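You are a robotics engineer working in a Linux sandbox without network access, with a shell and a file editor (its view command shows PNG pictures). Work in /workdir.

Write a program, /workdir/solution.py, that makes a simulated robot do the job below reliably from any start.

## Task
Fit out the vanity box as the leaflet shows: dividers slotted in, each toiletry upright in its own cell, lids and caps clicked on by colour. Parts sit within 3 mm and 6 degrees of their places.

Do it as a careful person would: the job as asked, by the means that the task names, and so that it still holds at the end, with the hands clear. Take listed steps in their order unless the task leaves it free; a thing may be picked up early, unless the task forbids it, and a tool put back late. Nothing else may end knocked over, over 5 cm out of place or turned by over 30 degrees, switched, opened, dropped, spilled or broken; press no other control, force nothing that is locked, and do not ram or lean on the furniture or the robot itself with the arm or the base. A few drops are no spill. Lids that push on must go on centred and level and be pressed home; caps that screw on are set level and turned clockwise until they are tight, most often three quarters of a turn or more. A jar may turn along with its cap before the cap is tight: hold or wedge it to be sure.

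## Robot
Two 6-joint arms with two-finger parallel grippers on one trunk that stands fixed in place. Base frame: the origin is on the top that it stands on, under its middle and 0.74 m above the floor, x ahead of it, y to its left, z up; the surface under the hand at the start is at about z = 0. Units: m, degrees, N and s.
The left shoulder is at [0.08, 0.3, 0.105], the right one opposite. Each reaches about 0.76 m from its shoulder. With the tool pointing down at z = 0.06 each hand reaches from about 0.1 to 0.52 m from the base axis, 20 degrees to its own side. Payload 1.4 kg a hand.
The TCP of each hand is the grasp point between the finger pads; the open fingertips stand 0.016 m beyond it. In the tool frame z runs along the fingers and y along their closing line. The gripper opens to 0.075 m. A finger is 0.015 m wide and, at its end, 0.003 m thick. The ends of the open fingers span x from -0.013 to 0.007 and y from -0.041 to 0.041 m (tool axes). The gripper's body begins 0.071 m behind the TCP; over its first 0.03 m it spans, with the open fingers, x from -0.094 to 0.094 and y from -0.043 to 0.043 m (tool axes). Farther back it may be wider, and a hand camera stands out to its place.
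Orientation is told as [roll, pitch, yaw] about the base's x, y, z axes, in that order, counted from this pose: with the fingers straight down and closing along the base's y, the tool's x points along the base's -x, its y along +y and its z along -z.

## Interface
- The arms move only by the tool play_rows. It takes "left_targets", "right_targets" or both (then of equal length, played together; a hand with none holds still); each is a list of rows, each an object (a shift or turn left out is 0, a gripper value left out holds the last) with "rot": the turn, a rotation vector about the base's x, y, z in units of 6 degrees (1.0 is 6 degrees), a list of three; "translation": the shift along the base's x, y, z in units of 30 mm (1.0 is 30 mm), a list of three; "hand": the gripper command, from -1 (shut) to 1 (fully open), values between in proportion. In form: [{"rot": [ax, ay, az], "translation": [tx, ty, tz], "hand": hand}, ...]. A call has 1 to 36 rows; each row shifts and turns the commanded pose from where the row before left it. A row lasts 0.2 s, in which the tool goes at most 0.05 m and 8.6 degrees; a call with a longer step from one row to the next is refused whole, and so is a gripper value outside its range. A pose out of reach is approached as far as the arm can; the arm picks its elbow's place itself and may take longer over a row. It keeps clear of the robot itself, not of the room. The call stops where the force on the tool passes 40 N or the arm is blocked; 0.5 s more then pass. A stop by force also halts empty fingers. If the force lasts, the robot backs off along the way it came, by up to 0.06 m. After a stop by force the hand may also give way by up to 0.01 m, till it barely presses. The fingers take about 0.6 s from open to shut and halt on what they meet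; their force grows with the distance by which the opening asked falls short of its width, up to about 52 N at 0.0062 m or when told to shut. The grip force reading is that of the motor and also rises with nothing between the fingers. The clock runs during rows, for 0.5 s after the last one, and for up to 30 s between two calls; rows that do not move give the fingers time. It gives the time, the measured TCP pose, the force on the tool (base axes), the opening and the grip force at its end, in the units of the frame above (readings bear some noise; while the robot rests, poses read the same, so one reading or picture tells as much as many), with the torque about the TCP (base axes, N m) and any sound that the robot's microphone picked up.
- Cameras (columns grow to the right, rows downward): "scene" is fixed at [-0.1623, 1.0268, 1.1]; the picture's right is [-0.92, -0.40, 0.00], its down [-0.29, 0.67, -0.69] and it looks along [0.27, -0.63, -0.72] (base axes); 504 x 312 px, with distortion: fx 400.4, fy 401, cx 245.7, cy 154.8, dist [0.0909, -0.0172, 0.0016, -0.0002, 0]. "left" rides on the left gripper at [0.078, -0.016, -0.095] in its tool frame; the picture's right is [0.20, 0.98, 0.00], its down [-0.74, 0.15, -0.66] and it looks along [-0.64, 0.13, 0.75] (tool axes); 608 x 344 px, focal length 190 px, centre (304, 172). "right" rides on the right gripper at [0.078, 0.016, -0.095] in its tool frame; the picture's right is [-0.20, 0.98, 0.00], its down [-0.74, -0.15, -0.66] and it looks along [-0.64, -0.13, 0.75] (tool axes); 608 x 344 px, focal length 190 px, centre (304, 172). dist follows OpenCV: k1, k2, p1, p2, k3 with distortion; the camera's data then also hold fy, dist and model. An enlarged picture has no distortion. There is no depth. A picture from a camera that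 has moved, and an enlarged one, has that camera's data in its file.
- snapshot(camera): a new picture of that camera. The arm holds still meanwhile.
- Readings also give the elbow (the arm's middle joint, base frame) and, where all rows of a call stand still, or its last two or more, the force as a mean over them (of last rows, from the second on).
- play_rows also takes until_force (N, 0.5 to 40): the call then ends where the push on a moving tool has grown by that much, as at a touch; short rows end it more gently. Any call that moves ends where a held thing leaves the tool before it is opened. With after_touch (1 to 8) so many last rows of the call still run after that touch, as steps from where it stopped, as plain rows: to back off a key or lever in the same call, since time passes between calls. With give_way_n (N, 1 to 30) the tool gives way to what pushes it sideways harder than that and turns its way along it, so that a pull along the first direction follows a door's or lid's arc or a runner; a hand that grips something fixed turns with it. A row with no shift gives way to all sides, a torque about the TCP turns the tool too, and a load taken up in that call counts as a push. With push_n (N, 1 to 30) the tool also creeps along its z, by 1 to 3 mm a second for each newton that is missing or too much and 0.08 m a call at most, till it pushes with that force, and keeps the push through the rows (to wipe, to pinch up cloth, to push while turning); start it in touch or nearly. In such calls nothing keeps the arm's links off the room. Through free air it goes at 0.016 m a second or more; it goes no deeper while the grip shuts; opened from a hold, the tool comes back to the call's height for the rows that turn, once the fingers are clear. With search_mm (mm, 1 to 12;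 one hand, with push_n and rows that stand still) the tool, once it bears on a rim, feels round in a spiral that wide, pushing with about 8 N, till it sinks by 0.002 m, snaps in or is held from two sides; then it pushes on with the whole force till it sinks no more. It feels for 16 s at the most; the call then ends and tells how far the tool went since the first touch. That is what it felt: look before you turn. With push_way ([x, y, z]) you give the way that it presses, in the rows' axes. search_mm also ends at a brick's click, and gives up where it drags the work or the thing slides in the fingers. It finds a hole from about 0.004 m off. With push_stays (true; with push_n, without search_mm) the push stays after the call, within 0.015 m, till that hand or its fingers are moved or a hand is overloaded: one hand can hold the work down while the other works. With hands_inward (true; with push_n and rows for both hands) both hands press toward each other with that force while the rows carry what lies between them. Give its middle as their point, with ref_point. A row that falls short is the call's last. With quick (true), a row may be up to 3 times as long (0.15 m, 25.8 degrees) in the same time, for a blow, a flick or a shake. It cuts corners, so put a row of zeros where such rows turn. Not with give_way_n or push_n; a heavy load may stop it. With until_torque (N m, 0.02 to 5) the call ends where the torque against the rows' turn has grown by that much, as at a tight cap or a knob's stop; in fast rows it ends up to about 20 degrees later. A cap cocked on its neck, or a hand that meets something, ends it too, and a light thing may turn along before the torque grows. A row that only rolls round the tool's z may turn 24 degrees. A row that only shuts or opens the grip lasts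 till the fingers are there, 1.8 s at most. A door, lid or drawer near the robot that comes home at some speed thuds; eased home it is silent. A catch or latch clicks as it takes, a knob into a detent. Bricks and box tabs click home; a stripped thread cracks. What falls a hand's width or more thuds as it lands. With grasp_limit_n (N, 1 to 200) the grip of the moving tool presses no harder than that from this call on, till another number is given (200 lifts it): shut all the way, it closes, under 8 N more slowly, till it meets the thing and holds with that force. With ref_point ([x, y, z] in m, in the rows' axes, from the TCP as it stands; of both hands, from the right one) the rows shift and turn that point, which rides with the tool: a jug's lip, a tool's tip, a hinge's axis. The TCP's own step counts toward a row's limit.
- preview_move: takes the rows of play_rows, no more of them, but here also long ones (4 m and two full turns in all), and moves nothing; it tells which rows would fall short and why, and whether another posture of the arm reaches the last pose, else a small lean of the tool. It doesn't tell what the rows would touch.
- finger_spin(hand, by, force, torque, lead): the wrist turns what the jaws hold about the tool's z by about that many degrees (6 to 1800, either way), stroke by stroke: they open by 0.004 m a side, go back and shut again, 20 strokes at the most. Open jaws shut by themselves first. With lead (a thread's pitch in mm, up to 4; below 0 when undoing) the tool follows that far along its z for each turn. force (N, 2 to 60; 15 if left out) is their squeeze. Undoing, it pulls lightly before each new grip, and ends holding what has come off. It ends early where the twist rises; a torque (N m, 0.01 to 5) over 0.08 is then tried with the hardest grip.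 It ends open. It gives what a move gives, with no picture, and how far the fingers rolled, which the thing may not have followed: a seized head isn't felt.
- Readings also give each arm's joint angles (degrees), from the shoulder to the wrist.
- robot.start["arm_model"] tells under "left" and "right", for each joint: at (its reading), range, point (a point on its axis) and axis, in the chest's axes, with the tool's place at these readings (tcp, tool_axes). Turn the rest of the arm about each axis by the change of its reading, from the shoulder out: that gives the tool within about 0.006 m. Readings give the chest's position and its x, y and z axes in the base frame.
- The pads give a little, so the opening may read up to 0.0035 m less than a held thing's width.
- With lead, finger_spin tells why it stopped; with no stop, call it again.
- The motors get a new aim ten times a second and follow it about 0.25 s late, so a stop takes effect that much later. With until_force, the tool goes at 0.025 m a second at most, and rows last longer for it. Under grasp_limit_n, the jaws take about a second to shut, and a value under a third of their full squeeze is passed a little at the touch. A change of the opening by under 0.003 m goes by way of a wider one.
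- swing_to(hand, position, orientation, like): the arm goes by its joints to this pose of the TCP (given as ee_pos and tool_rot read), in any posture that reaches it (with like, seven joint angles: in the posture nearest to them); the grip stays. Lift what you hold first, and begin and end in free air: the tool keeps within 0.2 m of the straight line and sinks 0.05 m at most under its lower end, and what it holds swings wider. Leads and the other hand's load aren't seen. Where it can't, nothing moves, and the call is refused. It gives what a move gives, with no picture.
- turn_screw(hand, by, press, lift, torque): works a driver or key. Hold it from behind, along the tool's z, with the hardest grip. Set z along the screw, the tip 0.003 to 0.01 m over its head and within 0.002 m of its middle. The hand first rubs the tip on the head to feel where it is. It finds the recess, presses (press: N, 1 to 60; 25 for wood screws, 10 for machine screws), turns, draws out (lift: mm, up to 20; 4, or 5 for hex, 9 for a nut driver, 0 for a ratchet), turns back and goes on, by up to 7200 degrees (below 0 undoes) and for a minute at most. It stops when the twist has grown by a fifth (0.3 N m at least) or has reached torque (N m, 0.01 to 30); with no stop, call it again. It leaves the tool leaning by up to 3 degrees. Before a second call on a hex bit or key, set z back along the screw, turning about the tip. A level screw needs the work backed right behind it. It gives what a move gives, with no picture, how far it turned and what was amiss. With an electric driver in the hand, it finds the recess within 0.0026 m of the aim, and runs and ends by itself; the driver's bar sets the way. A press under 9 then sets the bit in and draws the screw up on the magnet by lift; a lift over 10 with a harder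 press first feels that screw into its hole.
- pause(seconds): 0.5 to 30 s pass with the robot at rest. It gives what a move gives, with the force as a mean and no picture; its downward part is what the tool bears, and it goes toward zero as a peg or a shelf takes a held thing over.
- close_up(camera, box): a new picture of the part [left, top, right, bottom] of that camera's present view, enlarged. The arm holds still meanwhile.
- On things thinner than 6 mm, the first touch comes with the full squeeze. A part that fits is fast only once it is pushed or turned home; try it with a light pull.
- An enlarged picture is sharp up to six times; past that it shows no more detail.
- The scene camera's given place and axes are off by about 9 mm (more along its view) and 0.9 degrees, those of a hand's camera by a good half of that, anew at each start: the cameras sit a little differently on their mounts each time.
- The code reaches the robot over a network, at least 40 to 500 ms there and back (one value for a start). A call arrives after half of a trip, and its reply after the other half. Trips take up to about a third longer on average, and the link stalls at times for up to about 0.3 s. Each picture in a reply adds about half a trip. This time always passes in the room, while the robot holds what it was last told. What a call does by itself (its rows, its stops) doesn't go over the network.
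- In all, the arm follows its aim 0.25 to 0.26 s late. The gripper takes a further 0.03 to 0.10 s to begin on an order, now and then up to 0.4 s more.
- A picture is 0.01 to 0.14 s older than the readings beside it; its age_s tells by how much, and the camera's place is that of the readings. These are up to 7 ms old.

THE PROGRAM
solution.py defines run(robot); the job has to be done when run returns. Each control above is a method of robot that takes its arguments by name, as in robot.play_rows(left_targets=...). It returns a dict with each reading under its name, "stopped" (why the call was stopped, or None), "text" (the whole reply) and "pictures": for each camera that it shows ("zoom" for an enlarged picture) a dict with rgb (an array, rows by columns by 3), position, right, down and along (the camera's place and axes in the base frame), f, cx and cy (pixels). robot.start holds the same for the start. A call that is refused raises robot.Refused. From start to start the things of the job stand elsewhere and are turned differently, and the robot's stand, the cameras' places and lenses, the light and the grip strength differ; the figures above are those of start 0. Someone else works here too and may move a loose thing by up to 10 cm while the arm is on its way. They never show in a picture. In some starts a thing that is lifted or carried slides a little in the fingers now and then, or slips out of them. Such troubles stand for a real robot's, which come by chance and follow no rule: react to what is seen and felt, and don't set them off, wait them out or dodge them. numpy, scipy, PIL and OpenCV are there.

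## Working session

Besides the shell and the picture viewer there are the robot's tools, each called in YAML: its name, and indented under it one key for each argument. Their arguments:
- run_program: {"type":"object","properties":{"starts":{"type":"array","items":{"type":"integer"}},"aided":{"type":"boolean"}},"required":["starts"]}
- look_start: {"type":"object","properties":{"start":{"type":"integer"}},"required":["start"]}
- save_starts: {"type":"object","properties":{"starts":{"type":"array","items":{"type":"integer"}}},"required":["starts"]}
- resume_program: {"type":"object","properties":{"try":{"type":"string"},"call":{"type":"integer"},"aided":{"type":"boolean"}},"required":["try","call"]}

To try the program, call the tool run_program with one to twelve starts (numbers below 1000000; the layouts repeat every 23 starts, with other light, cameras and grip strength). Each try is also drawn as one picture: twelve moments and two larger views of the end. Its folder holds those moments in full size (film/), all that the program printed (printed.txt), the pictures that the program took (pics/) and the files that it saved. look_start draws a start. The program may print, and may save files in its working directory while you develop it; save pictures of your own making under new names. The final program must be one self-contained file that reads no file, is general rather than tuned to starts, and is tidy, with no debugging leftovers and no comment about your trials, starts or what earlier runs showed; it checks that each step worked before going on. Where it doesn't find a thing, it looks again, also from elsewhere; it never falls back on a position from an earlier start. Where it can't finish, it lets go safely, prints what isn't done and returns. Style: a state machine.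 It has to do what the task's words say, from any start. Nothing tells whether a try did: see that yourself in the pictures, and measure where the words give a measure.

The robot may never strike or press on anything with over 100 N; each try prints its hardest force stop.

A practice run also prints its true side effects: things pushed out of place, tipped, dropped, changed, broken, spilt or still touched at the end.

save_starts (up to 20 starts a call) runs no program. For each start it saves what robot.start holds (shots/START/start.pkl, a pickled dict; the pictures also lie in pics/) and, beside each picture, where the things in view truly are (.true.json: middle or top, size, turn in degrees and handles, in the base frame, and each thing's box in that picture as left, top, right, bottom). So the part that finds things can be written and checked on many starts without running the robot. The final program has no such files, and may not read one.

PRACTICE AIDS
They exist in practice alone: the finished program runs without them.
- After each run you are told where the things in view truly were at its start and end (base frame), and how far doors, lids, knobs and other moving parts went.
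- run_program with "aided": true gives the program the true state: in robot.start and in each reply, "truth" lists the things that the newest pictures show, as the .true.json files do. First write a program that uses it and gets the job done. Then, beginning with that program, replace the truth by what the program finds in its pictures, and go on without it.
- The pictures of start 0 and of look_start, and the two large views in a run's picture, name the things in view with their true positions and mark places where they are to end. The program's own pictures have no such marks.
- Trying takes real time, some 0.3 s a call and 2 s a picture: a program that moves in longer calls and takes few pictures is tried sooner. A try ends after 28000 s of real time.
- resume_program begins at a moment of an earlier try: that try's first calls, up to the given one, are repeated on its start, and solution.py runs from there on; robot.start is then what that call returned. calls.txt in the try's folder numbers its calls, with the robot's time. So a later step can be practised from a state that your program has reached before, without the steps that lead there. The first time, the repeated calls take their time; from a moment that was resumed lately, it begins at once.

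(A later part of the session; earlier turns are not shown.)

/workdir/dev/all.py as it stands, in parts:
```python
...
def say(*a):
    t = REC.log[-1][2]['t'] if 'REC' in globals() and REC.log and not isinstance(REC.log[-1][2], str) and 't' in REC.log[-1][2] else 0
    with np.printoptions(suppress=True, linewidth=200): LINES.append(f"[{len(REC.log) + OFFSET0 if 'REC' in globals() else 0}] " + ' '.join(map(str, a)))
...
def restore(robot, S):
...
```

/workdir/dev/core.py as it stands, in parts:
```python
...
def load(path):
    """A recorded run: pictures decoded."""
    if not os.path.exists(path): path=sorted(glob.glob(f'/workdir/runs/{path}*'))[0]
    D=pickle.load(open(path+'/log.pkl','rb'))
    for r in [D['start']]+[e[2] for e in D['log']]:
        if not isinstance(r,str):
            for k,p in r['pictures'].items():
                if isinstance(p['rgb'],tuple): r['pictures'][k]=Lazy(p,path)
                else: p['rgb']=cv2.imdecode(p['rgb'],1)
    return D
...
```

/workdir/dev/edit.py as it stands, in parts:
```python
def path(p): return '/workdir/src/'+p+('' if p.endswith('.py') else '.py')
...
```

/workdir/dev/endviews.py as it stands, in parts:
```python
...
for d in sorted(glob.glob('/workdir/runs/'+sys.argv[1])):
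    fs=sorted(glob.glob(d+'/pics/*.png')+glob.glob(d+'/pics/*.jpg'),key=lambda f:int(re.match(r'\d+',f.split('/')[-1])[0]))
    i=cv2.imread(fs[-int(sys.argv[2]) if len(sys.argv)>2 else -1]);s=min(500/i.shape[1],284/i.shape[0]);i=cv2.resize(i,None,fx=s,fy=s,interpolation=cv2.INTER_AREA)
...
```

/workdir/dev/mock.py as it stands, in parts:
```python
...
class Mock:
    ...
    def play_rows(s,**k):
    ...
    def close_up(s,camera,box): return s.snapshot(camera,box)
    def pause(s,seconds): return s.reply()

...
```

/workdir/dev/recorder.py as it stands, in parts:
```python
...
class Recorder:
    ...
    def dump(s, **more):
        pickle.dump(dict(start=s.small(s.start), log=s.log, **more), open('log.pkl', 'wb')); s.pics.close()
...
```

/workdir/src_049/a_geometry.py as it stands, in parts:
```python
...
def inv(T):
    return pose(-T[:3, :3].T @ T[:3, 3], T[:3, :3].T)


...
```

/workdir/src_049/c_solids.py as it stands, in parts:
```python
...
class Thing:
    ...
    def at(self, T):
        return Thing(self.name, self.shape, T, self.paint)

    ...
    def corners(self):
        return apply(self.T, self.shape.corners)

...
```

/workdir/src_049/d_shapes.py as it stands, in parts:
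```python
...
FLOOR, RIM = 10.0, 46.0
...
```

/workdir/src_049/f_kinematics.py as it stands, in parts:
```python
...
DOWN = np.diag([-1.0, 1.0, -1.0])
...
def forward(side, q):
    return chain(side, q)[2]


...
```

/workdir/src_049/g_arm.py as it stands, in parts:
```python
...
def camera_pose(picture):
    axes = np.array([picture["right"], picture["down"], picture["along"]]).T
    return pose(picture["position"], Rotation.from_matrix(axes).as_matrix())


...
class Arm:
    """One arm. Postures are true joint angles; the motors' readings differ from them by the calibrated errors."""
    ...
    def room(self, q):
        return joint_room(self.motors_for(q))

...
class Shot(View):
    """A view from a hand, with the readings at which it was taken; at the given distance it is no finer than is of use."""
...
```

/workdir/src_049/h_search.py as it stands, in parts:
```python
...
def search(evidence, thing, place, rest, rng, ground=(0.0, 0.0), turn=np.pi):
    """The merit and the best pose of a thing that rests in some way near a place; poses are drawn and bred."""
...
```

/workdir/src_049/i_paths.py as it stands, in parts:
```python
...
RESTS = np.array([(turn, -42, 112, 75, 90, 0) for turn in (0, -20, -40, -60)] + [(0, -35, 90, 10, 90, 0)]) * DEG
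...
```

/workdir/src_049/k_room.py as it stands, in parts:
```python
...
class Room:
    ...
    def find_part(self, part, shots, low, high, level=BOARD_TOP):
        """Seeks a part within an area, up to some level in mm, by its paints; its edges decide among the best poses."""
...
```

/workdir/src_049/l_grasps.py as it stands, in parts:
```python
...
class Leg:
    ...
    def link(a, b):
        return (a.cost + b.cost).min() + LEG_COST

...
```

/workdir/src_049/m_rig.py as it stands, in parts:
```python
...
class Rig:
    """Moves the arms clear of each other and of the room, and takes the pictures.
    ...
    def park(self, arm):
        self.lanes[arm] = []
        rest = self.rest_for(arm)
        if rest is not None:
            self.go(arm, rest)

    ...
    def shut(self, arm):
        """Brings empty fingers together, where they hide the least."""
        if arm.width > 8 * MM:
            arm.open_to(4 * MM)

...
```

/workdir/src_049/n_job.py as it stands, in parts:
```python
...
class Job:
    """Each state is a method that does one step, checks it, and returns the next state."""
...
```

View /workdir/dev/a142.png

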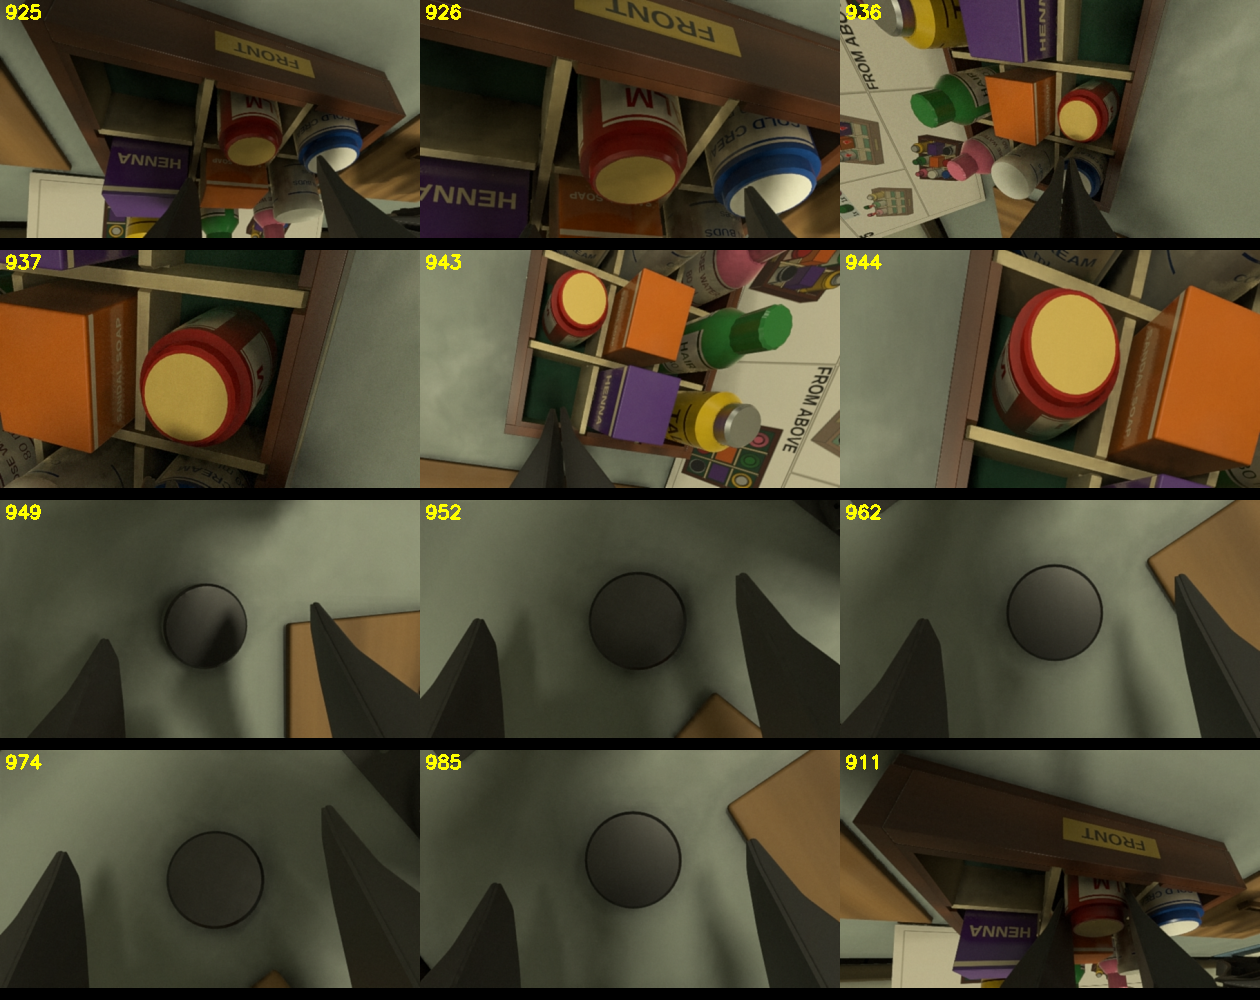

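View /workdir/dev/a147.png

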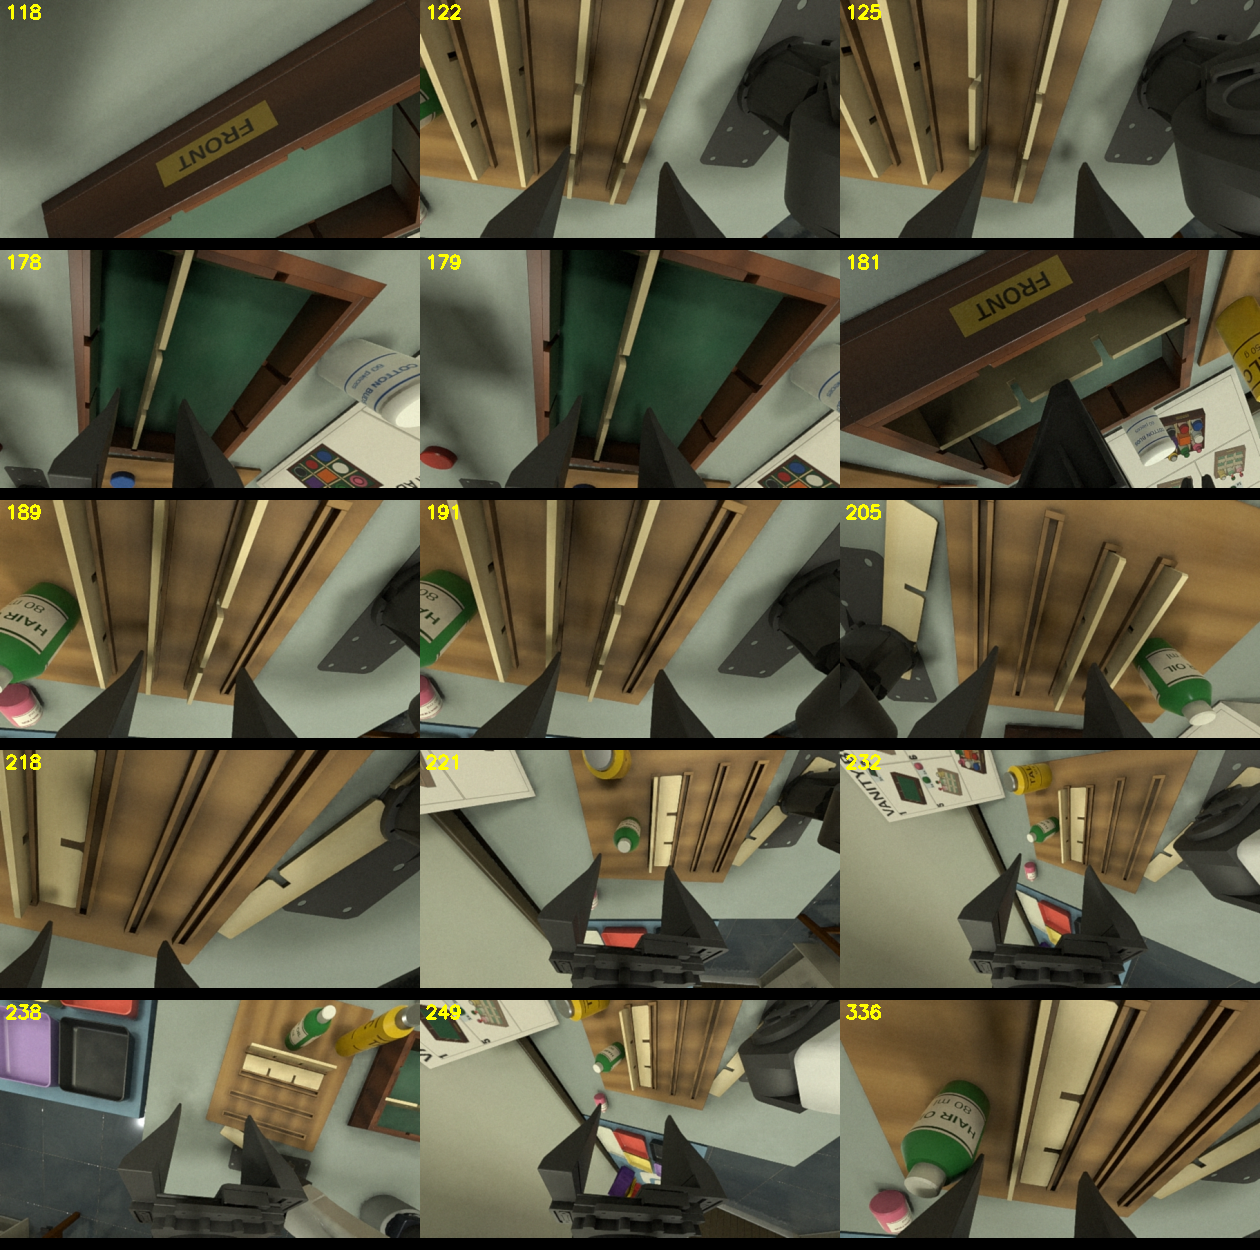

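```bash
cd /workdir/runs; sed -n '112,187p' 049_start147/calls.txt | grep -v preview | awk '{printf "%s@%s:%s ",$1,$2,substr($4,1,5)}'; echo; python3 - <<'EOF'
import glob,re,collections
for f in sorted(glob.glob('04[0-8]_*/say.txt')+glob.glob('03[5-9]_*/say.txt')):
    cur=None;out=[]
    for l in open(f):
        if ' lean ' in l: cur=l
        m=re.search(r'\] width (\S+)',l)
        if m and cur and 'divider' in cur: out.append(m.group(1))
    if out: print(f[:12],*out,end=' | ')
EOF
echo; grep -n "PLAY" ../src/*.py | head -5; grep -n "divider" ../src/d_shapes.py | head; grep -n "def ground" -A16 ../src/k_room.py
```

```text
112@259.8:play_ 114@269.4:play_ 115@275.9:play_ 116@276.1:close 117@276.5:close 119@278.7:play_ 120@279.6:play_ 121@280.5:play_ 122@281.4:play_ 123@282.3:play_ 124@283.2:play_ 125@283.3:close 126@283.7:close 127@284.9:play_ 128@285.8:play_ 129@286.7:play_ 130@287.6:play_ 131@288.5:play_ 132@289.4:play_ 133@290.3:play_ 134@291.4:play_ 135@291.5:close 137@293.7:play_ 138@293.9:close 140@296.0:play_ 141@297.3:play_ 142@297.5:close 143@298.6:play_ 144@299.7:play_ 146@301.8:play_ 147@302.9:play_ 148@303.1:close 149@303.4:close 150@303.7:close 151@304.0:close 153@310.7:play_ 155@315.0:play_ 157@319.2:play_ 158@319.3:close 159@321.6:play_ 160@321.8:close 161@323.3:play_ 163@326.0:play_ 164@326.9:play_ 165@327.8:play_ 166@328.7:play_ 167@329.8:play_ 169@332.2:play_ 171@341.4:play_ 172@344.0:play_ 173@344.2:close 174@345.7:play_ 176@348.4:play_ 177@349.3:play_ 178@350.4:play_ 179@351.3:play_ 181@353.7:play_ 183@362.9:play_ 184@365.6:play_ 185@365.7:close 187@369.4:play_ 
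037_start70/ -0.9 -0.6 -0.6 -0.6 | 037_start71/ -0.7 -0.7 -0.7 -0.7 | 037_start72/ -0.8 -0.8 -0.8 -0.8 | 037_start73/ -0.7 -0.7 -0.7 -0.7 | 037_start74/ -0.8 -0.6 -0.6 -0.8 | 037_start75/ -0.7 -0.7 -0.7 -0.8 | 037_start76/ -0.7 -0.7 -0.7 -0.7 | 037_start77/ -0.8 -0.8 -0.8 -0.8 | 038_start78/ -0.7 -0.7 -0.9 -0.9 | 038_start79/ -0.9 -0.9 -0.9 -0.7 | 038_start80/ -0.8 -0.8 -0.8 -0.8 | 038_start81/ -0.8 -0.8 -0.8 -0.8 | 038_start82/ -0.9 -0.9 -0.6 -0.9 | 038_start83/ -0.7 -0.7 -0.7 -0.7 | 038_start84/ -0.7 -0.7 -0.7 -0.7 | 038_start85/ -0.7 -0.7 -0.7 -0.7 -0.7 | 039_start85/ -0.7 | 040_start85/ -0.7 | 041_start85/ -0.7 -1.0 -0.7 -0.7 | 042_start85/ -0.7 | 044_start86/ -0.7 -0.7 -0.7 -0.7 | 044_start87/ -0.8 -0.8 -0.8 -0.8 | 044_start88/ -0.9 -0.9 -0.6 -0.9 | 044_start89/ -0.8 -0.8 -0.8 -0.8 | 044_start90/ -0.8 -0.8 -0.8 -0.8 | 044_start91/ -0.8 -0.8 -0.8 -0.8 | 044_start92/ -0.8 -0.8 -0.8 -0.8 | 044_start93/ -0.7 -0.7 -0.7 -0.7 | 045_start102 -0.7 -0.7 -0.7 -0.7 | 045_start104 -0.8 -0.8 -0.8 -0.8 | 045_start108 -0.8 -0.8 -0.8 -0.8 | 045_start112 -0.7 -0.7 -0.7 -0.7 | 045_start116 -0.9 -0.6 -0.9 -0.6 | 045_start92/ -0.8 -0.8 -0.8 -0.8 | 045_start96/ -0.9 -0.9 -0.9 -0.9 | 045_start99/ -0.6 -0.6 -0.6 -0.6 | 047_start123 -0.8 -0.8 -0.8 -0.8 | 047_start126 -0.8 -0.8 -0.8 -0.8 | 047_start128 -0.8 -0.8 -0.8 -0.8 | 047_start129 -0.8 -0.8 -0.8 -0.8 | 047_start130 -0.6 -0.6 -0.8 -0.6 | 047_start133 -0.9 -0.9 -1.2 -0.9 | 047_start134 -1.0 -1.0 -0.6 -1.0 | 047_start136 -0.8 -0.8 -0.8 -1.0 | 048_start131 -0.7 -0.7 -0.7 -0.7 | 048_start132 -0.9 -0.9 -0.9 -0.9 | 048_start135 -0.9 -0.9 -0.9 -0.6 | 048_start137 -0.8 -0.8 -0.8 -0.8 | 048_start138 -0.6 -0.6 -0.8 -0.6 | 048_start139 -0.8 -0.8 -0.8 -0.8 | 048_start140 -0.7 -0.7 -0.7 -0.7 | 048_start141 -0.8 -0.8 -0.8 -0.8 | 
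../src/l_grasps.py:6:PLAY = 2.5 * MM     # the least that each finger stands off a part before and after a grip
../src/l_grasps.py:71:                postures, opening = arm.posture_for(hands[g, t]), width + 2 * PLAY
../src/l_grasps.py:73:                below, berth = clearance(arm, postures, room.boards, opening), own_clearance(arm, postures, opening + PLAY)
../src/m_rig.py:156:        openings = np.minimum(width + 2 * np.r_[PLAY, 4 * MM, 6 * MM, 9 * MM], WIDEST)
../src/n_job.py:145:            self.rig.hover(leg.arm, hand, height, *np.linspace(WIDEST, leg.width + 2 * PLAY, 3))
26:def divider_shape(length, pitch, notches_up):
62:    kind is "divider", "round", "carton" or "cover"; home is its pose in the box's frame, or for a cover in that of
75:        self.weight = {"divider": 0.15, "cover": 0.05}.get(kind, 0.8)
88:        return (2.7 if self.kind == "divider" else min(1.4 + 0.25 * work, 2.7)) * MM
123:    long, short = divider_shape(191, COLUMN, True), divider_shape(173, ROW, False)
124:    dividers = [Part("long divider", "divider", long, "ply", cell(0, s / 2), (14, 34)) for s in (1, -1)]
125:    dividers += [Part("short divider", "divider", short, "ply", cell(s / 2, 0, 90), (14, 34)) for s in (-1, 1)]
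142:    return dividers + [rose, oil, talc] + caps + [tub] + cartons + pots + lids
69:    def ground(self, part):
70-        """Lowers or lifts a part outside the box onto the table or board that it must be resting on."""
71-        edge, heights = self.off_boards(part.corners), part.corners[:, 2]
72-        step = min((np.max(BOARD_TOP * MM * (edge < doubt) - heights) for doubt in (-8 * MM, 8 * MM)), key=abs)
73-        if step > -12 * MM and not self.in_box(part.centre):
74-            part.T = shifted(part.T, step * EZ)
75-
76-    def goal(self, part):
77-        return (part.host or self.box).T @ part.home
78-
79-    def bound(self, back, right):
80-        """Sets where the walls begin."""
81-        self.back, self.right = back, right
82-        self.top = table_top(*self.table)
83-        self.walls = [slab("wall", (back / MM + 5, 1500), (-1500, 1500), (0, 1200)),
84-                      slab("wall", (-900, 1500), (-1500, right / MM - 5), (0, 1200)),
85-                      slab("next table", (-200, 900), (right / MM + 1210, 1800), (0, 120))]
```

```bash
cd /workdir; cat > solution.py <<'EOF'
def run(robot):
    s = robot.start
    for k in ("t", "left_width", "left_grip_force", "left_ee_pos", "left_tool_rot", "left_ft_force", "left_wrist_torque"):
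        print(k, s.get(k))
    print([t for t in s.get("truth", []) if "divider" in t["name"]])
    robot.close_up(camera="left", box=[180, 100, 430, 300])
    r = robot.pause(seconds=1.0)
    print(r["left_width"], r["left_grip_force"])
    r = robot.play_rows(left_targets=[{"translation": [0, 0, 0.5]}, {"translation": [0, 0, 0.5]}])
    print(r["left_width"], r["left_grip_force"], [t for t in r.get("truth", []) if "divider" in t["name"]])
    robot.close_up(camera="left", box=[180, 100, 430, 300])
EOF
```

```text
(no output)
```

resume_program:
  try: "049_start147"
  call: 167
  aided: true

```text
start 147: the program ran to its end; ended at 333 s after 4 calls; force stops 0; side effects: vanity left is still touched; picture: runs/050_start147/film.png
truly, at the start (base frame, m): vanity box middle [0.287, 0.043, 0.023], turned -92.0 degrees; long divider middle [0.187, 0.346, 0.025], turned -97.0 degrees; short divider middle [0.286, 0.334, 0.025], turned -97.0 degrees; long divider middle [0.237, 0.34, 0.025], turned -97.0 degrees; short divider middle [0.336, 0.329, 0.025], turned -97.0 degrees; rose water bottle middle [0.501, 0.516, 0.021], turned 170.0 degrees; hair oil bottle middle [0.377, 0.334, 0.055], turned 173.0 degrees; talc tin middle [0.373, 0.215, 0.059], turned 120.0 degrees; cotton bud tub middle [0.459, 0.084, 0.04], turned 88.0 degrees; sandal soap carton middle [0.418, -0.143, 0.041], turned -165.0 degrees; henna carton middle [0.577, -0.289, 0.022], turned -94.0 degrees; cold cream pot middle [0.452, -0.354, 0.036], turned -14.0 degrees; balm pot middle [0.482, -0.429, 0.028], turned -75.0 degrees; face clay pot middle [0.33, -0.432, 0.028], turned -40.0 degrees; rose water cap middle [0.289, -0.336, 0.018], turned -166.0 degrees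; hair oil cap middle [0.298, -0.265, 0.018], turned -90.0 degrees
truly, at the end (base frame, m): vanity box middle [0.287, 0.043, 0.023], turned -92.0 degrees; long divider middle [0.258, 0.044, 0.027], turned 88.0 degrees; short divider middle [0.277, 0.332, 0.04], turned -96.0 degrees; long divider middle [0.228, 0.338, 0.044], turned -96.0 degrees; short divider middle [0.326, 0.327, 0.036], turned -96.0 degrees; rose water bottle middle [0.501, 0.516, 0.021], turned 170.0 degrees; hair oil bottle middle [0.37, 0.332, 0.063], turned 174.0 degrees; talc tin middle [0.368, 0.213, 0.066], turned 120.0 degrees; cotton bud tub middle [0.459, 0.084, 0.04], turned 88.0 degrees; sandal soap carton middle [0.418, -0.143, 0.041], turned -165.0 degrees; henna carton middle [0.577, -0.289, 0.022], turned -94.0 degrees; cold cream pot middle [0.452, -0.354, 0.036], turned -14.0 degrees; balm pot middle [0.482, -0.429, 0.028], turned -75.0 degrees; face clay pot middle [0.33, -0.432, 0.028], turned -40.0 degrees; rose water cap middle [0.289, -0.336, 0.018], turned -166.0 degrees; hair oil cap middle [0.298, -0.265, 0.018], turned -90.0 degrees
t 329.8
left_width 0.0139
left_grip_force 54.1
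left_ee_pos [0.2331, 0.3474, 0.0309]
left_tool_rot [-1.0, -8.9, 81.7]
left_ft_force [1.5, 0.3, 1.6]
left_wrist_torque [0.01, -0.07, 0.03]
[{'name': 'long divider', 'centre': [0.258, 0.044, 0.027], 'size': [0.191, 0.005, 0.034], 'yaw': 88.0, 'tilt': 0, 'foot_top_z': [0.01, 0.044]}, {'name': 'short divider', 'centre': [0.284, 0.335, 0.025], 'size': [0.173, 0.005, 0.034], 'yaw': -96.0, 'tilt': 0, 'foot_top_z': [0.008, 0.042]}, {'name': 'long divider', 'centre': [0.235, 0.34, 0.025], 'size': [0.191, 0.005, 0.034], 'yaw': -96.0, 'tilt': 0, 'foot_top_z': [0.008, 0.042]}, {'name': 'short divider', 'centre': [0.334, 0.329, 0.025], 'size': [0.173, 0.005, 0.034], 'yaw': -96.0, 'tilt': 0, 'foot_top_z': [0.008, 0.042]}]
0.0139 53.8
0.0139 53.6 [{'name': 'long divider', 'centre': [0.258, 0.044, 0.027], 'size': [0.191, 0.005, 0.034], 'yaw': 88.0, 'tilt': 0, 'foot_top_z': [0.01, 0.044]}, {'name': 'short divider', 'centre': [0.277, 0.332, 0.04], 'size': [0.173, 0.005, 0.034], 'yaw': -96.0, 'tilt': 5, 'foot_top_z': [0.023, 0.057]}, {'name': 'long divider', 'centre': [0.228, 0.338, 0.044], 'size': [0.191, 0.005, 0.034], 'yaw': -96.0, 'tilt': 5, 'foot_top_z': [0.027, 0.061]}, {'name': 'short divider', 'centre': [0.326, 0.327, 0.036], 'size': [0.173, 0.005, 0.034], 'yaw': -96.0, 'tilt': 5, 'foot_top_z': [0.019, 0.053]}]
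```

```bash
cd /workdir; cp dev/final_049.py solution.py; ls runs | tail -2; ls runs/050*/pics; cat src/l_grasps.py
```

```text
049_start149
050_start147
200_zoom.json
200_zoom.png
203_zoom.json
203_zoom.png


# ---------------------------------------------------------------- grips, and routes from grip to grip

PAD = 11 * MM       # the middle of the contact lies this far beyond the TCP
PLAY = 2.5 * MM     # the least that each finger stands off a part before and after a grip
LEG_COST = 2.0
LEANS = (0, 8, 16, 25, 35, 45, 55, 70, 90, 110, 125, 135, 145, 160)


def either_way(values):
    return np.unique([values, np.negative(values)])


@lru_cache(maxsize=None)
def grips_of(part):
    """The ways to hold a part: the hand's poses in the part's frame, the widths, and what each way costs."""
    low, high = part.band
    depths = (2.5, 4, 5.5, 7, 10, 13) if part.kind == "cover" else (4, 8, 13, 20, 30)
    heights = [high - depth for depth in depths if high - depth > low + 3]
    sides = (0, 90) if part.kind == "carton" else (0,)
    offsets = either_way((0, 14, 45, 58, 70)) if part.kind == "divider" else (0,)
    line = np.arange(low, high)[:, None] * MM * EZ
    balls, radii = hand_balls("left", 0)
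    grips = []
    for side, lean, x, h in itertools.product(sides, either_way(LEANS), offsets, heights):
        R = spin(2, side * DEG) @ spin(1, -lean * DEG) @ DOWN
        grip = pose(np.array([x, 0, h]) * MM - PAD * R[:, 2], R)
        across, _, along = apply(inv(grip), line + x * MM * EX).T / MM
        contact = np.sum((np.abs(along - 2) < 14) & (across < 7) & (across > -17 + 0.8 * along))
        tips = apply(grip, FINGERTIP)[:, 2].min()
        if part.kind == "cover" and abs(lean) < 60 and tips < 0.8 * MM:
            continue
        if contact >= 6 and (part.shape.distance(apply(grip, balls[radii > 0])) - radii[radii > 0]).min() > 5 * MM:
            grips.append((grip, np.abs(R[:, 1]) @ part.size, 14 / contact + abs(x) / 30 + (min(abs(lean), 60) / 40) ** 2))
    return tuple(map(np.array, zip(*grips)))


def turns_of(part):
    """The turns about its own axis that leave a part the same."""
    return pose(R=spin(2, np.arange(0, 360, 12 if part.round else 180) * DEG))


def way_out(hand):
    """Upward, but within the plane of the fingers."""
    return unit(EZ - hand[..., :3, 1] * hand[..., 2:3, 1])


def hand_gap(arm, hands, width, obstacles):
    """How far the hand stays from the obstacles at its poses and on the way out from them."""
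    centres, radii = hand_balls(arm.side, round(width / MM))
    return np.min([gaps(apply(shifted(hands, up * way_out(hands)), centres), radii, obstacles) for up in (0, 0.02, 0.045)], 0)


class Stop:
    """A pose of a part at which a hand may take it or leave it, and what that costs each arm with each grip."""

    def __init__(self, part, T, room, arms, grips):
        self.poses, lift = T @ turns_of(part), room.lift_for(part, T)
        self.costs = np.full((len(arms), len(grips[0]), len(self.poses)), np.inf)
        hands = self.poses @ grips[0][:, None]
        things = room.obstacles(part, part.host, *room.boards)
        loose = [thing for thing in things if thing in room.parts and thing.kind != "divider"]
        wanted = (hands[..., 2, 2] < -0.42) & (np.abs(hands[..., 2, 1]) < 0.45)
        for (a, arm), width in itertools.product(enumerate(arms), np.unique(grips[1])):
            g, t = np.nonzero(wanted & (grips[1] == width)[:, None])
            ends = shifted(hands[g, t], np.array([-3 * MM, lift])[:, None, None] * way_out(hands[g, t]))
            spare = arm.room(arm.posture_for(ends)).min(0)
            g, t, spare = (x[spare > 1.5 * DEG] for x in (g, t, spare))
            if len(g):
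                postures, opening = arm.posture_for(hands[g, t]), width + 2 * PLAY
                others = things + arms[1 - a].body(RESTS[-1], opening, 15 * MM)
                below, berth = clearance(arm, postures, room.boards, opening), own_clearance(arm, postures, opening + PLAY)
                links = gaps(apply(arm.base, link_balls(arm.side, postures))[:, 3:], LINK_RADII[3:] + 8 * MM, others)
                beside = np.minimum(hand_gap(arm, hands[g, t], opening, [thing for thing in others if thing not in loose]), links)
                apart = hand_gap(arm, hands[g, t], opening, loose)
                below, beside, apart = np.maximum([below, beside, apart], 1e-6)
                awkward = 4 * DEG / spare + 2 * np.maximum(0, 1 - postures[:, 2] / (70 * DEG))
                leaning = 4 * hands[g, t, 2, 1] ** 2 + 0.5 * (1 + hands[g, t, 2, 2])
                cramped = 1.2 * MM / below + 2.5 * MM / beside + (4.5 * MM / apart) ** 1.5
                cost = grips[2][g] + awkward + leaning + cramped + 8 * np.maximum(0, 1 - berth / (25 * MM)) ** 2
                for off in (twist_to(hands[g, t], tried) for who, tried in part.shunned if who is arm):
                    cost += np.exp(-(norm(off[:, :3]) / 0.04) ** 2) * (1 + 3 * np.exp(-(norm(off[:, 3:]) / (30 * DEG)) ** 2))
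                fits = (below > 0.9 * MM) & (np.minimum(beside, apart) > 0.8 * MM) & (berth > -5 * MM)
                self.costs[a, g, t] = np.where(fits, cost, np.inf)
        self.cost = self.costs.min(2)


class Leg:
    """One carry of a part: which arm, which grip, and the part's poses at both ends."""

    def __init__(self, arms, grips, start, end, final):
        a, g = np.unravel_index((start.cost + end.cost).argmin(), start.cost.shape)
        self.arm, self.final, self.grip, self.width = arms[a], final, grips[0][g], grips[1][g]
        self.start, self.end = (stop.poses[stop.costs[a, g].argmin()] for stop in (start, end))


def free_places(part, room, arms):
    """Roomy places on the table or a board: some within easy reach of each arm, some of both."""
    (x0, y0), (x1, y1) = room.table
    xs, ys = np.arange(x0 + 0.05, x1 - 0.05, 0.015), np.arange(y0 + 0.06, y1 - 0.06, 0.015)
    points = np.array([(x, y, 0.0) for x in xs for y in ys])
    space = np.min([thing.distance(points + 0.011 * EZ) for thing in room.obstacles(part, *room.boards)], 0)
    edge = room.off_boards(points)
    points[edge < 0, 2] = BOARD_TOP * MM
    space = np.min([space, np.abs(edge) + 0.012, room.boards[0].distance(points + 0.011 * EZ)], 0)
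    ease = np.array([-np.abs(norm(points - shoulder_axis(arm.side)) - 0.38) for arm in arms])
    places = []
    for merit in (*ease, ease.min(0)):
        merit = np.where(space > 0.6 * part.reach + 0.016, np.minimum(space, 0.085) + 0.35 * merit, -np.inf)
        for _ in range(3):
            best = points[merit.argmax()]
            if merit.max() > -np.inf and all(norm(best - place) > 0.04 for place in places):
                places.append(best)
            merit[norm(points - best) < 0.09] = -np.inf
    return places


def plan_leg(part, room, arms, direct=True):
    """The first carry of the cheapest route to a part's place, with up to two stops on the table for a new grip.

    If an arm holds the part already, the route begins with that grip. There is no carry if there is no route.
    """
    def link(a, b):
        return (a.cost + b.cost).min() + LEG_COST

    def stop_on(place, R, above=0.0):
        return Stop(part, grounded(part, place[None], R[None], place[2:] + above)[0], room, arms, grips)

    grips, holder = grips_of(part), next((arm for arm in arms if arm.held), None)
    if holder:
        grips = [np.concatenate([each, [extra]]) for each, extra in zip(grips, (inv(holder.hold), holder.width + 2 * MM, 0))]
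    start, end = (Stop(part, T, room, arms, grips) for T in (part.T, room.goal(part)))
    if holder:
        start.cost = np.full_like(start.cost, np.inf)
        start.cost[arms.index(holder), -1] = 0
    routes, least = [(link(start, end) if direct else np.inf, end)], start.cost.min() + end.cost.min() + 2 * LEG_COST
    if routes[0][0] > least + 3 and part.kind != "divider":
        upright = [spin(2, yaw * DEG) for yaw in ((0,) if part.round else (0, 45, 90, 135))]
        lying = [spin(2, yaw * DEG) @ spin(0, np.pi / 2) for yaw in range(0, 360, 45)]
        topples = part.kind == "cover" and part.T[2, 2] < -0.5 and part.size[2] > 0.6 * part.size[0]
        places, stops, others = free_places(part, room, arms), [], room.obstacles(part, *room.boards)
        for rests in (upright, lying):
            for R, place in itertools.product(rests, places):
                corners = apply(grounded(part, place[None], R[None], place[2:]), part.shape.corners)
                if gaps(corners, np.zeros(corners.shape[1]), others)[0] > 8 * MM:
                    rest = stop_on(place, R)
                    stops.append((stop_on(place, R @ spin(0, 18 * DEG), MM) if topples and rests is lying else rest, rest))
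            onward = [link(rest, end) for _, rest in stops]
            for (drop, rest), ahead in zip(stops, onward):
                ahead = min(ahead, *(link(rest, again) + more for (again, _), more in zip(stops, onward)))
                routes.append((link(start, drop) + (min(ahead, 30) if holder else ahead), drop))
            if min(cost for cost, _ in routes) < least + 9:
                break
    cost, first = min(routes, key=lambda route: route[0])
    if cost == np.inf:
        return None
    leg = Leg(arms, grips, start, first, first is end)
    leg.note = cost, start.cost.min(), end.cost.min()  # dev
    return leg
```

```bash
cd /workdir/dev; cat > z7.py <<'EOF'
from core import *
import core
class Rob:
    class Refused(Exception): pass
class R: log=[]
core.REC=R
out=[]
for f in sorted(glob.glob('/workdir/runs/04[4578]_*/log.pkl')):
    D=pickle.load(open(f,'rb'))
    for c,s in D['states'].items():
        if b'grasp' not in s: continue
        s=pickle.loads(s)
        if s['state']!='grasp': continue
        job,_=restore(Rob(),s);p=job.part
        out.append((round(p.at(job.seen).corners[:,2].min()*1e3,1),round((job.seen[2,3]-p.T[2,3])*1e3,1),p.name,f[14:26],c))
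out.sort();print(len(out),out[:8])
d=sorted((o for o in out if 'divider' in o[2]),key=lambda o:o[1]);print(d[:6],d[-3:],np.percentile([o[1] for o in d],[5,50,95]))
EOF
(timeout 100 python3 z7.py > z7.txt 2>&1 &)
cat > z8.py <<'EOF'
"""Replays calibration and survey of a final-build run from its pictures."""
from core import *
import core,json
run='/workdir/runs/'+sys.argv[1]
class R: log=[]
core.REC=R;core.checkpoint=lambda j,s:None
core.say=lambda *a:print(*a) if a[0] in('found','survey') and ('clay' in str(a[1]) or a[0]=='survey') else None
def pic(f):
    p=json.load(open(f[:-4]+'.json'));p['rgb']=cv2.imread(f)[...,::-1].copy();return p
files=sorted((f for f in glob.glob(run+'/pics/*.png') if 'zoom' not in f and '000_' not in f),key=lambda f:int(os.path.basename(f).split('_')[0]))
start=pickle.load(open(f'/workdir/shots/{sys.argv[2]}/start.pkl','rb'))
class Rob:
    class Refused(Exception): pass
Rob.start=start
job=Job(Rob());link=job.rig.link
def put(arm,T):
    link.reading[arm.side+'_ee_pos']=T[:3,3].tolist();link.reading[arm.side+'_tool_rot']=Rotation.from_matrix(T[:3,:3]@DOWN).as_euler('xyz',degrees=True).tolist()
def look(arm,points=None):
    f=files.pop(0);assert arm.side in f,(f,arm.side);p=pic(f)
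    put(arm,camera_pose(p)@inv(arm.given_mount));return Shot(p,arm)
Arm.look=look
Arm.open_to=lambda s,w,**k:link.reading.update({s.side+'_width':w})
Rig.park=lambda s,arm:put(arm,forward(arm.side,RESTS[0]))
Rig.face=lambda s,points,arm=None,**k:arm
def scan(s,arm,cells,need,count):
    s.shut(arm)
    for _ in range(count): yield arm.look()
Rig.scan=scan
for a in job.arms: job.rig.park(a)
state=job.calibrate
while state.__name__!='orient': state=state()
for p in job.room.parts: print(p.name,None if p.T is None else ((p.centre*1e3).round(),p.T[2,2].round(2)))
print(files[0])
pickle.dump(job.shots and [dict(rgb=s.rgb,T=s.T) for s in job.shots],open('/tmp/s142.pkl','wb'))
pot=next(p for p in job.room.parts if p.name=='face clay pot')
for k in range(3):
    pot.missed_at.append(pot.centre);pot.T=None
    job.room.find_part(pot,job.shots,*job.room.table,RIM);print(None if pot.T is None else (pot.centre*1e3).round())
    if pot.T is None: break
EOF
sed -n 1,68p ../src/k_room.py | sed -n '8,68p'; sed -n 92,135p ../src/k_room.py; ls /workdir/shots | tr '\n' ' '
```

```text
def nearest_turn(part, T, like):
    """The pose T, turned about the part's own axis in a way that changes nothing, to come closest to another pose."""
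    R = T[:3, :3].T @ like[:3, :3]
    angle = np.arctan2(R[1, 0] - R[0, 1], R[0, 0] + R[1, 1])
    return T @ flat_pose(0, 0, angle if part.round else np.pi * np.round(angle / np.pi))


LOOSE, FLAT = firmness(8, 10), firmness((8, 8, 1.5), (0.4, 0.4, 10))
STANDING, REGISTERED = firmness((3, 3, 0.4), (0.4, 0.4, 3)), firmness(0.35, 0.05)


class Room:
    """The things on the table as last seen, and the walls behind it and to its right."""

    def __init__(self, rng):
        self.rng = rng
        self.box = Thing("vanity box", box_shape(), paint="felt")
        self.leaflet = Thing("leaflet", leaflet_shape(), paint="paper")
        self.boards = [Thing("board", board_shape(rails), paint="board") for rails in (True, False)]
        self.parts = leaflet_parts()
        self.stands = [post(0, 0, 54, 48), post(0, 0, 36, 110), post(0, 0, 24, 700).at(pose(0.1 * EZ, spin(1, -25 * DEG)))]
        for s in SIDES.values():
            self.stands += [post(0.06, 0.3 * s, 42, 100), slab("stand", (22, 98), (300 * s - 102, 300 * s + 102), (0, 12))]
        self.any_leaflet = slab("leaflet", (470, 900), (-900, 900), (0, 900))
        self.any_part, self.unsure = slab("part", (-100, 800), (-900, 900), (-900, 120)), True
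        self.box_lost = False
        self.bound(0.66, -0.40)
        self.top = table_top((-0.2, -1.1), (1.0, 1.1))

    def things(self, *without):
        """All that is found on the table."""
        found = [thing for thing in [self.box, self.leaflet] + self.boards + self.parts if thing.T is not None]
        return self.stands + [thing for thing in found if thing not in without]

    def obstacles(self, *without):
        """The things, the walls, and the spaces in which something not yet found may stand."""
        unknown = [self.any_leaflet] * (self.leaflet.T is None) + [self.any_part] * self.unsure
        return self.things(*without) + self.walls + unknown

    def lift_for(self, part, T):
        """How far a part has to go straight up from a pose to be clear of the box or of its host."""
        if part.kind == "cover":
            return 18 * MM
        return (RIM - FLOOR + (12 if part.kind == "divider" else 6)) * MM if self.in_box(T[:3, 3]) else 15 * MM

    def in_box(self, point):
        return (np.abs(apply(inv(self.box.T), point)[:2]) < self.box.shape.bounds[1][:2]).all()

    def move_box(self, T, *without):
        """Puts the box, and what is in it, at a new pose."""
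        move = T @ inv(self.box.T)
        for part in self.parts:
            if part.T is not None and part not in without and self.in_box(part.centre):
                part.T = move @ part.T
        self.box.T = T

    def off_boards(self, points):
        """How far points are outside the outline of the nearer board; negative for those within it."""
        return np.min([(np.abs(apply(inv(board.T), points)) - board.shape.bounds[1])[..., :2].max(-1) for board in self.boards], 0)

    def evidence(self, shots, *without):
        return [Evidence(shot, self.things(*without) + [self.top]) for shot in shots]

    def best_of(self, evidence, thing, place, count):
        """The views that show most of a place."""
        middle = np.r_[place[:2], 0.4 * thing.shape.bounds[1][2] + 0.01]
        points = middle + 0.5 * thing.reach * np.vstack([COMPASS, 0 * EZ])
        merit = np.array([each.votes(points, thing.cues)[1].mean() * each.view.f / norm(middle - each.view.eye)
                          for each in evidence])
        return [evidence[k] for k in np.argsort(-merit)[:count] if merit[k] > 0]

    def refine(self, thing, shots, firm, stages=((0, 5), (0, 3), (0, 2))):
        """Fits a thing's edges in several views."""
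        free = {thing: firm, **{shot: firmness(1, 0.25) for shot in shots[1:]}}
        cameras = [shot.T for shot in shots]
        fit = Fit(shots, self.things(thing) + [thing], free, (), stages)
        for shot, T in zip(shots, cameras):
            shot.T = T
        return fit

    def has_room(self, thing, *without):
        """Whether a thing's middle is over the table and not within another thing."""
        low, high = self.table
        others = [other.distance(thing.centre[None])[0] for other in self.things(*self.boards, *without)]
        over_table = (low < thing.centre[:2]).all() and (thing.centre[:2] < high).all()
        return over_table and min(others) > 0.3 * np.ptp(thing.shape.bounds, axis=0).min()

    def candidates(self, evidence, thing, places, ground=(0.0, 0.0), turn=np.pi):
        """Poses near the places, each with its merit, best first."""
        found = []
        for place in places:
            best = self.best_of(evidence, thing, place, 8)
            for rest in thing.rests if best else ():
                merit, T = search(best, thing, place, rest, self.rng, ground, turn)
                if self.has_room(thing.at(T), thing):
                    found.append((merit - 0.03 * (rest != UPRIGHT), T, best))
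        return sorted(found, key=lambda each: -each[0])

    def find_box(self, shot, *without):
        """Seeks the box, with what is in it, round where it was; tells whether it shows."""
        within = [part for part in self.parts if part.T is not None and part not in without and self.in_box(part.centre)]
        marks = [self.box] + [part for part in within if part.kind == "divider" and part.placed]
        camera, found = shot.T, [(0.45, None)]
        steps = np.arange(-0.1, 0.101, 0.008)
0 1 10 11 12 13 14 15 16 17 18 19 2 20 21 22 3 4 5 6 7 8 9 
```

save_starts:
  starts: [142]

```text
shots/142: start.pkl, pics/000_scene.true.json, pics/000_right.true.json, pics/000_left.true.json
```

```bash
cd /workdir/dev; timeout 150 python3 z8.py 049_start142 142 2>&1 | tail -40; cat z7.txt
```

```text
found face clay pot [0.63 0.6  0.6  0.6  0.59]
found face clay lid [1.61 1.48 0.6 ]
survey []
long divider (array([208., 438.,  25.]), np.float64(1.0))
long divider (array([258., 436.,  25.]), np.float64(1.0))
short divider (array([308., 437.,  25.]), np.float64(1.0))
short divider (array([358., 439.,  25.]), np.float64(1.0))
rose water bottle (array([306., 255.,  44.]), np.float64(0.7))
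hair oil bottle (array([429., 494.,  55.]), np.float64(1.0))
talc tin (array([584., 399.,  51.]), np.float64(1.0))
hair oil cap (array([ 295., -192.,   18.]), np.float64(1.0))
rose water cap (array([ 305., -311.,   13.]), np.float64(0.92))
cotton bud tub (array([305., -98.,  48.]), np.float64(1.0))
sandal soap carton (array([ 498., -156.,   41.]), np.float64(1.0))
henna carton (array([474., -79.,  46.]), np.float64(1.0))
cold cream pot (array([120.,  83.,  28.]), np.float64(1.0))
balm pot (array([ 367., -331.,   28.]), np.float64(1.0))
face clay pot (array([ 373., -185.,   36.]), np.float64(1.0))
cold cream lid (array([ 120., -147.,    7.]), np.float64(1.0))
balm lid (array([ 234., -188.,   15.]), np.float64(1.0))
face clay lid (array([ 179., -351.,    7.]), np.float64(1.0))
/workdir/runs/049_start142/pics/120_left.png
found face clay pot [0.6  0.44 0.44 0.38 0.38]
None
632 [(np.float64(-4.7), np.float64(-4.7), 'talc tin', '044_start86/', 396), (np.float64(-4.4), np.float64(-4.4), 'face clay pot', '047_start136', 736), (np.float64(-3.8), np.float64(-3.8), 'cotton bud tub', '047_start136', 533), (np.float64(-3.3), np.float64(-3.3), 'hair oil bottle', '044_start86/', 333), (np.float64(-3.2), np.float64(-3.2), 'henna carton', '047_start128', 601), (np.float64(-3.1), np.float64(-3.1), 'sandal soap carton', '044_start91/', 545), (np.float64(-2.7), np.float64(-2.7), 'talc tin', '047_start126', 383), (np.float64(-2.6), np.float64(-2.6), 'sandal soap carton', '048_start139', 647)]
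[(np.float64(3.0), np.float64(-5.0), 'long divider', '045_start116', 96), (np.float64(3.7), np.float64(-4.3), 'short divider', '045_start102', 244), (np.float64(5.5), np.float64(-2.5), 'short divider', '044_start89/', 203), (np.float64(5.7), np.float64(-2.3), 'short divider', '044_start86/', 201), (np.float64(5.8), np.float64(-2.2), 'short divider', '044_start88/', 192), (np.float64(5.9), np.float64(-2.1), 'long divider', '048_start139', 96)] [(np.float64(11.5), np.float64(3.5), 'long divider', '044_start89/', 96), (np.float64(12.7), np.float64(4.7), 'short divider', '047_start130', 185), (np.float64(13.5), np.float64(5.5), 'short divider', '047_start133', 203)] [-1.895 -0.2    2.2  ]
```

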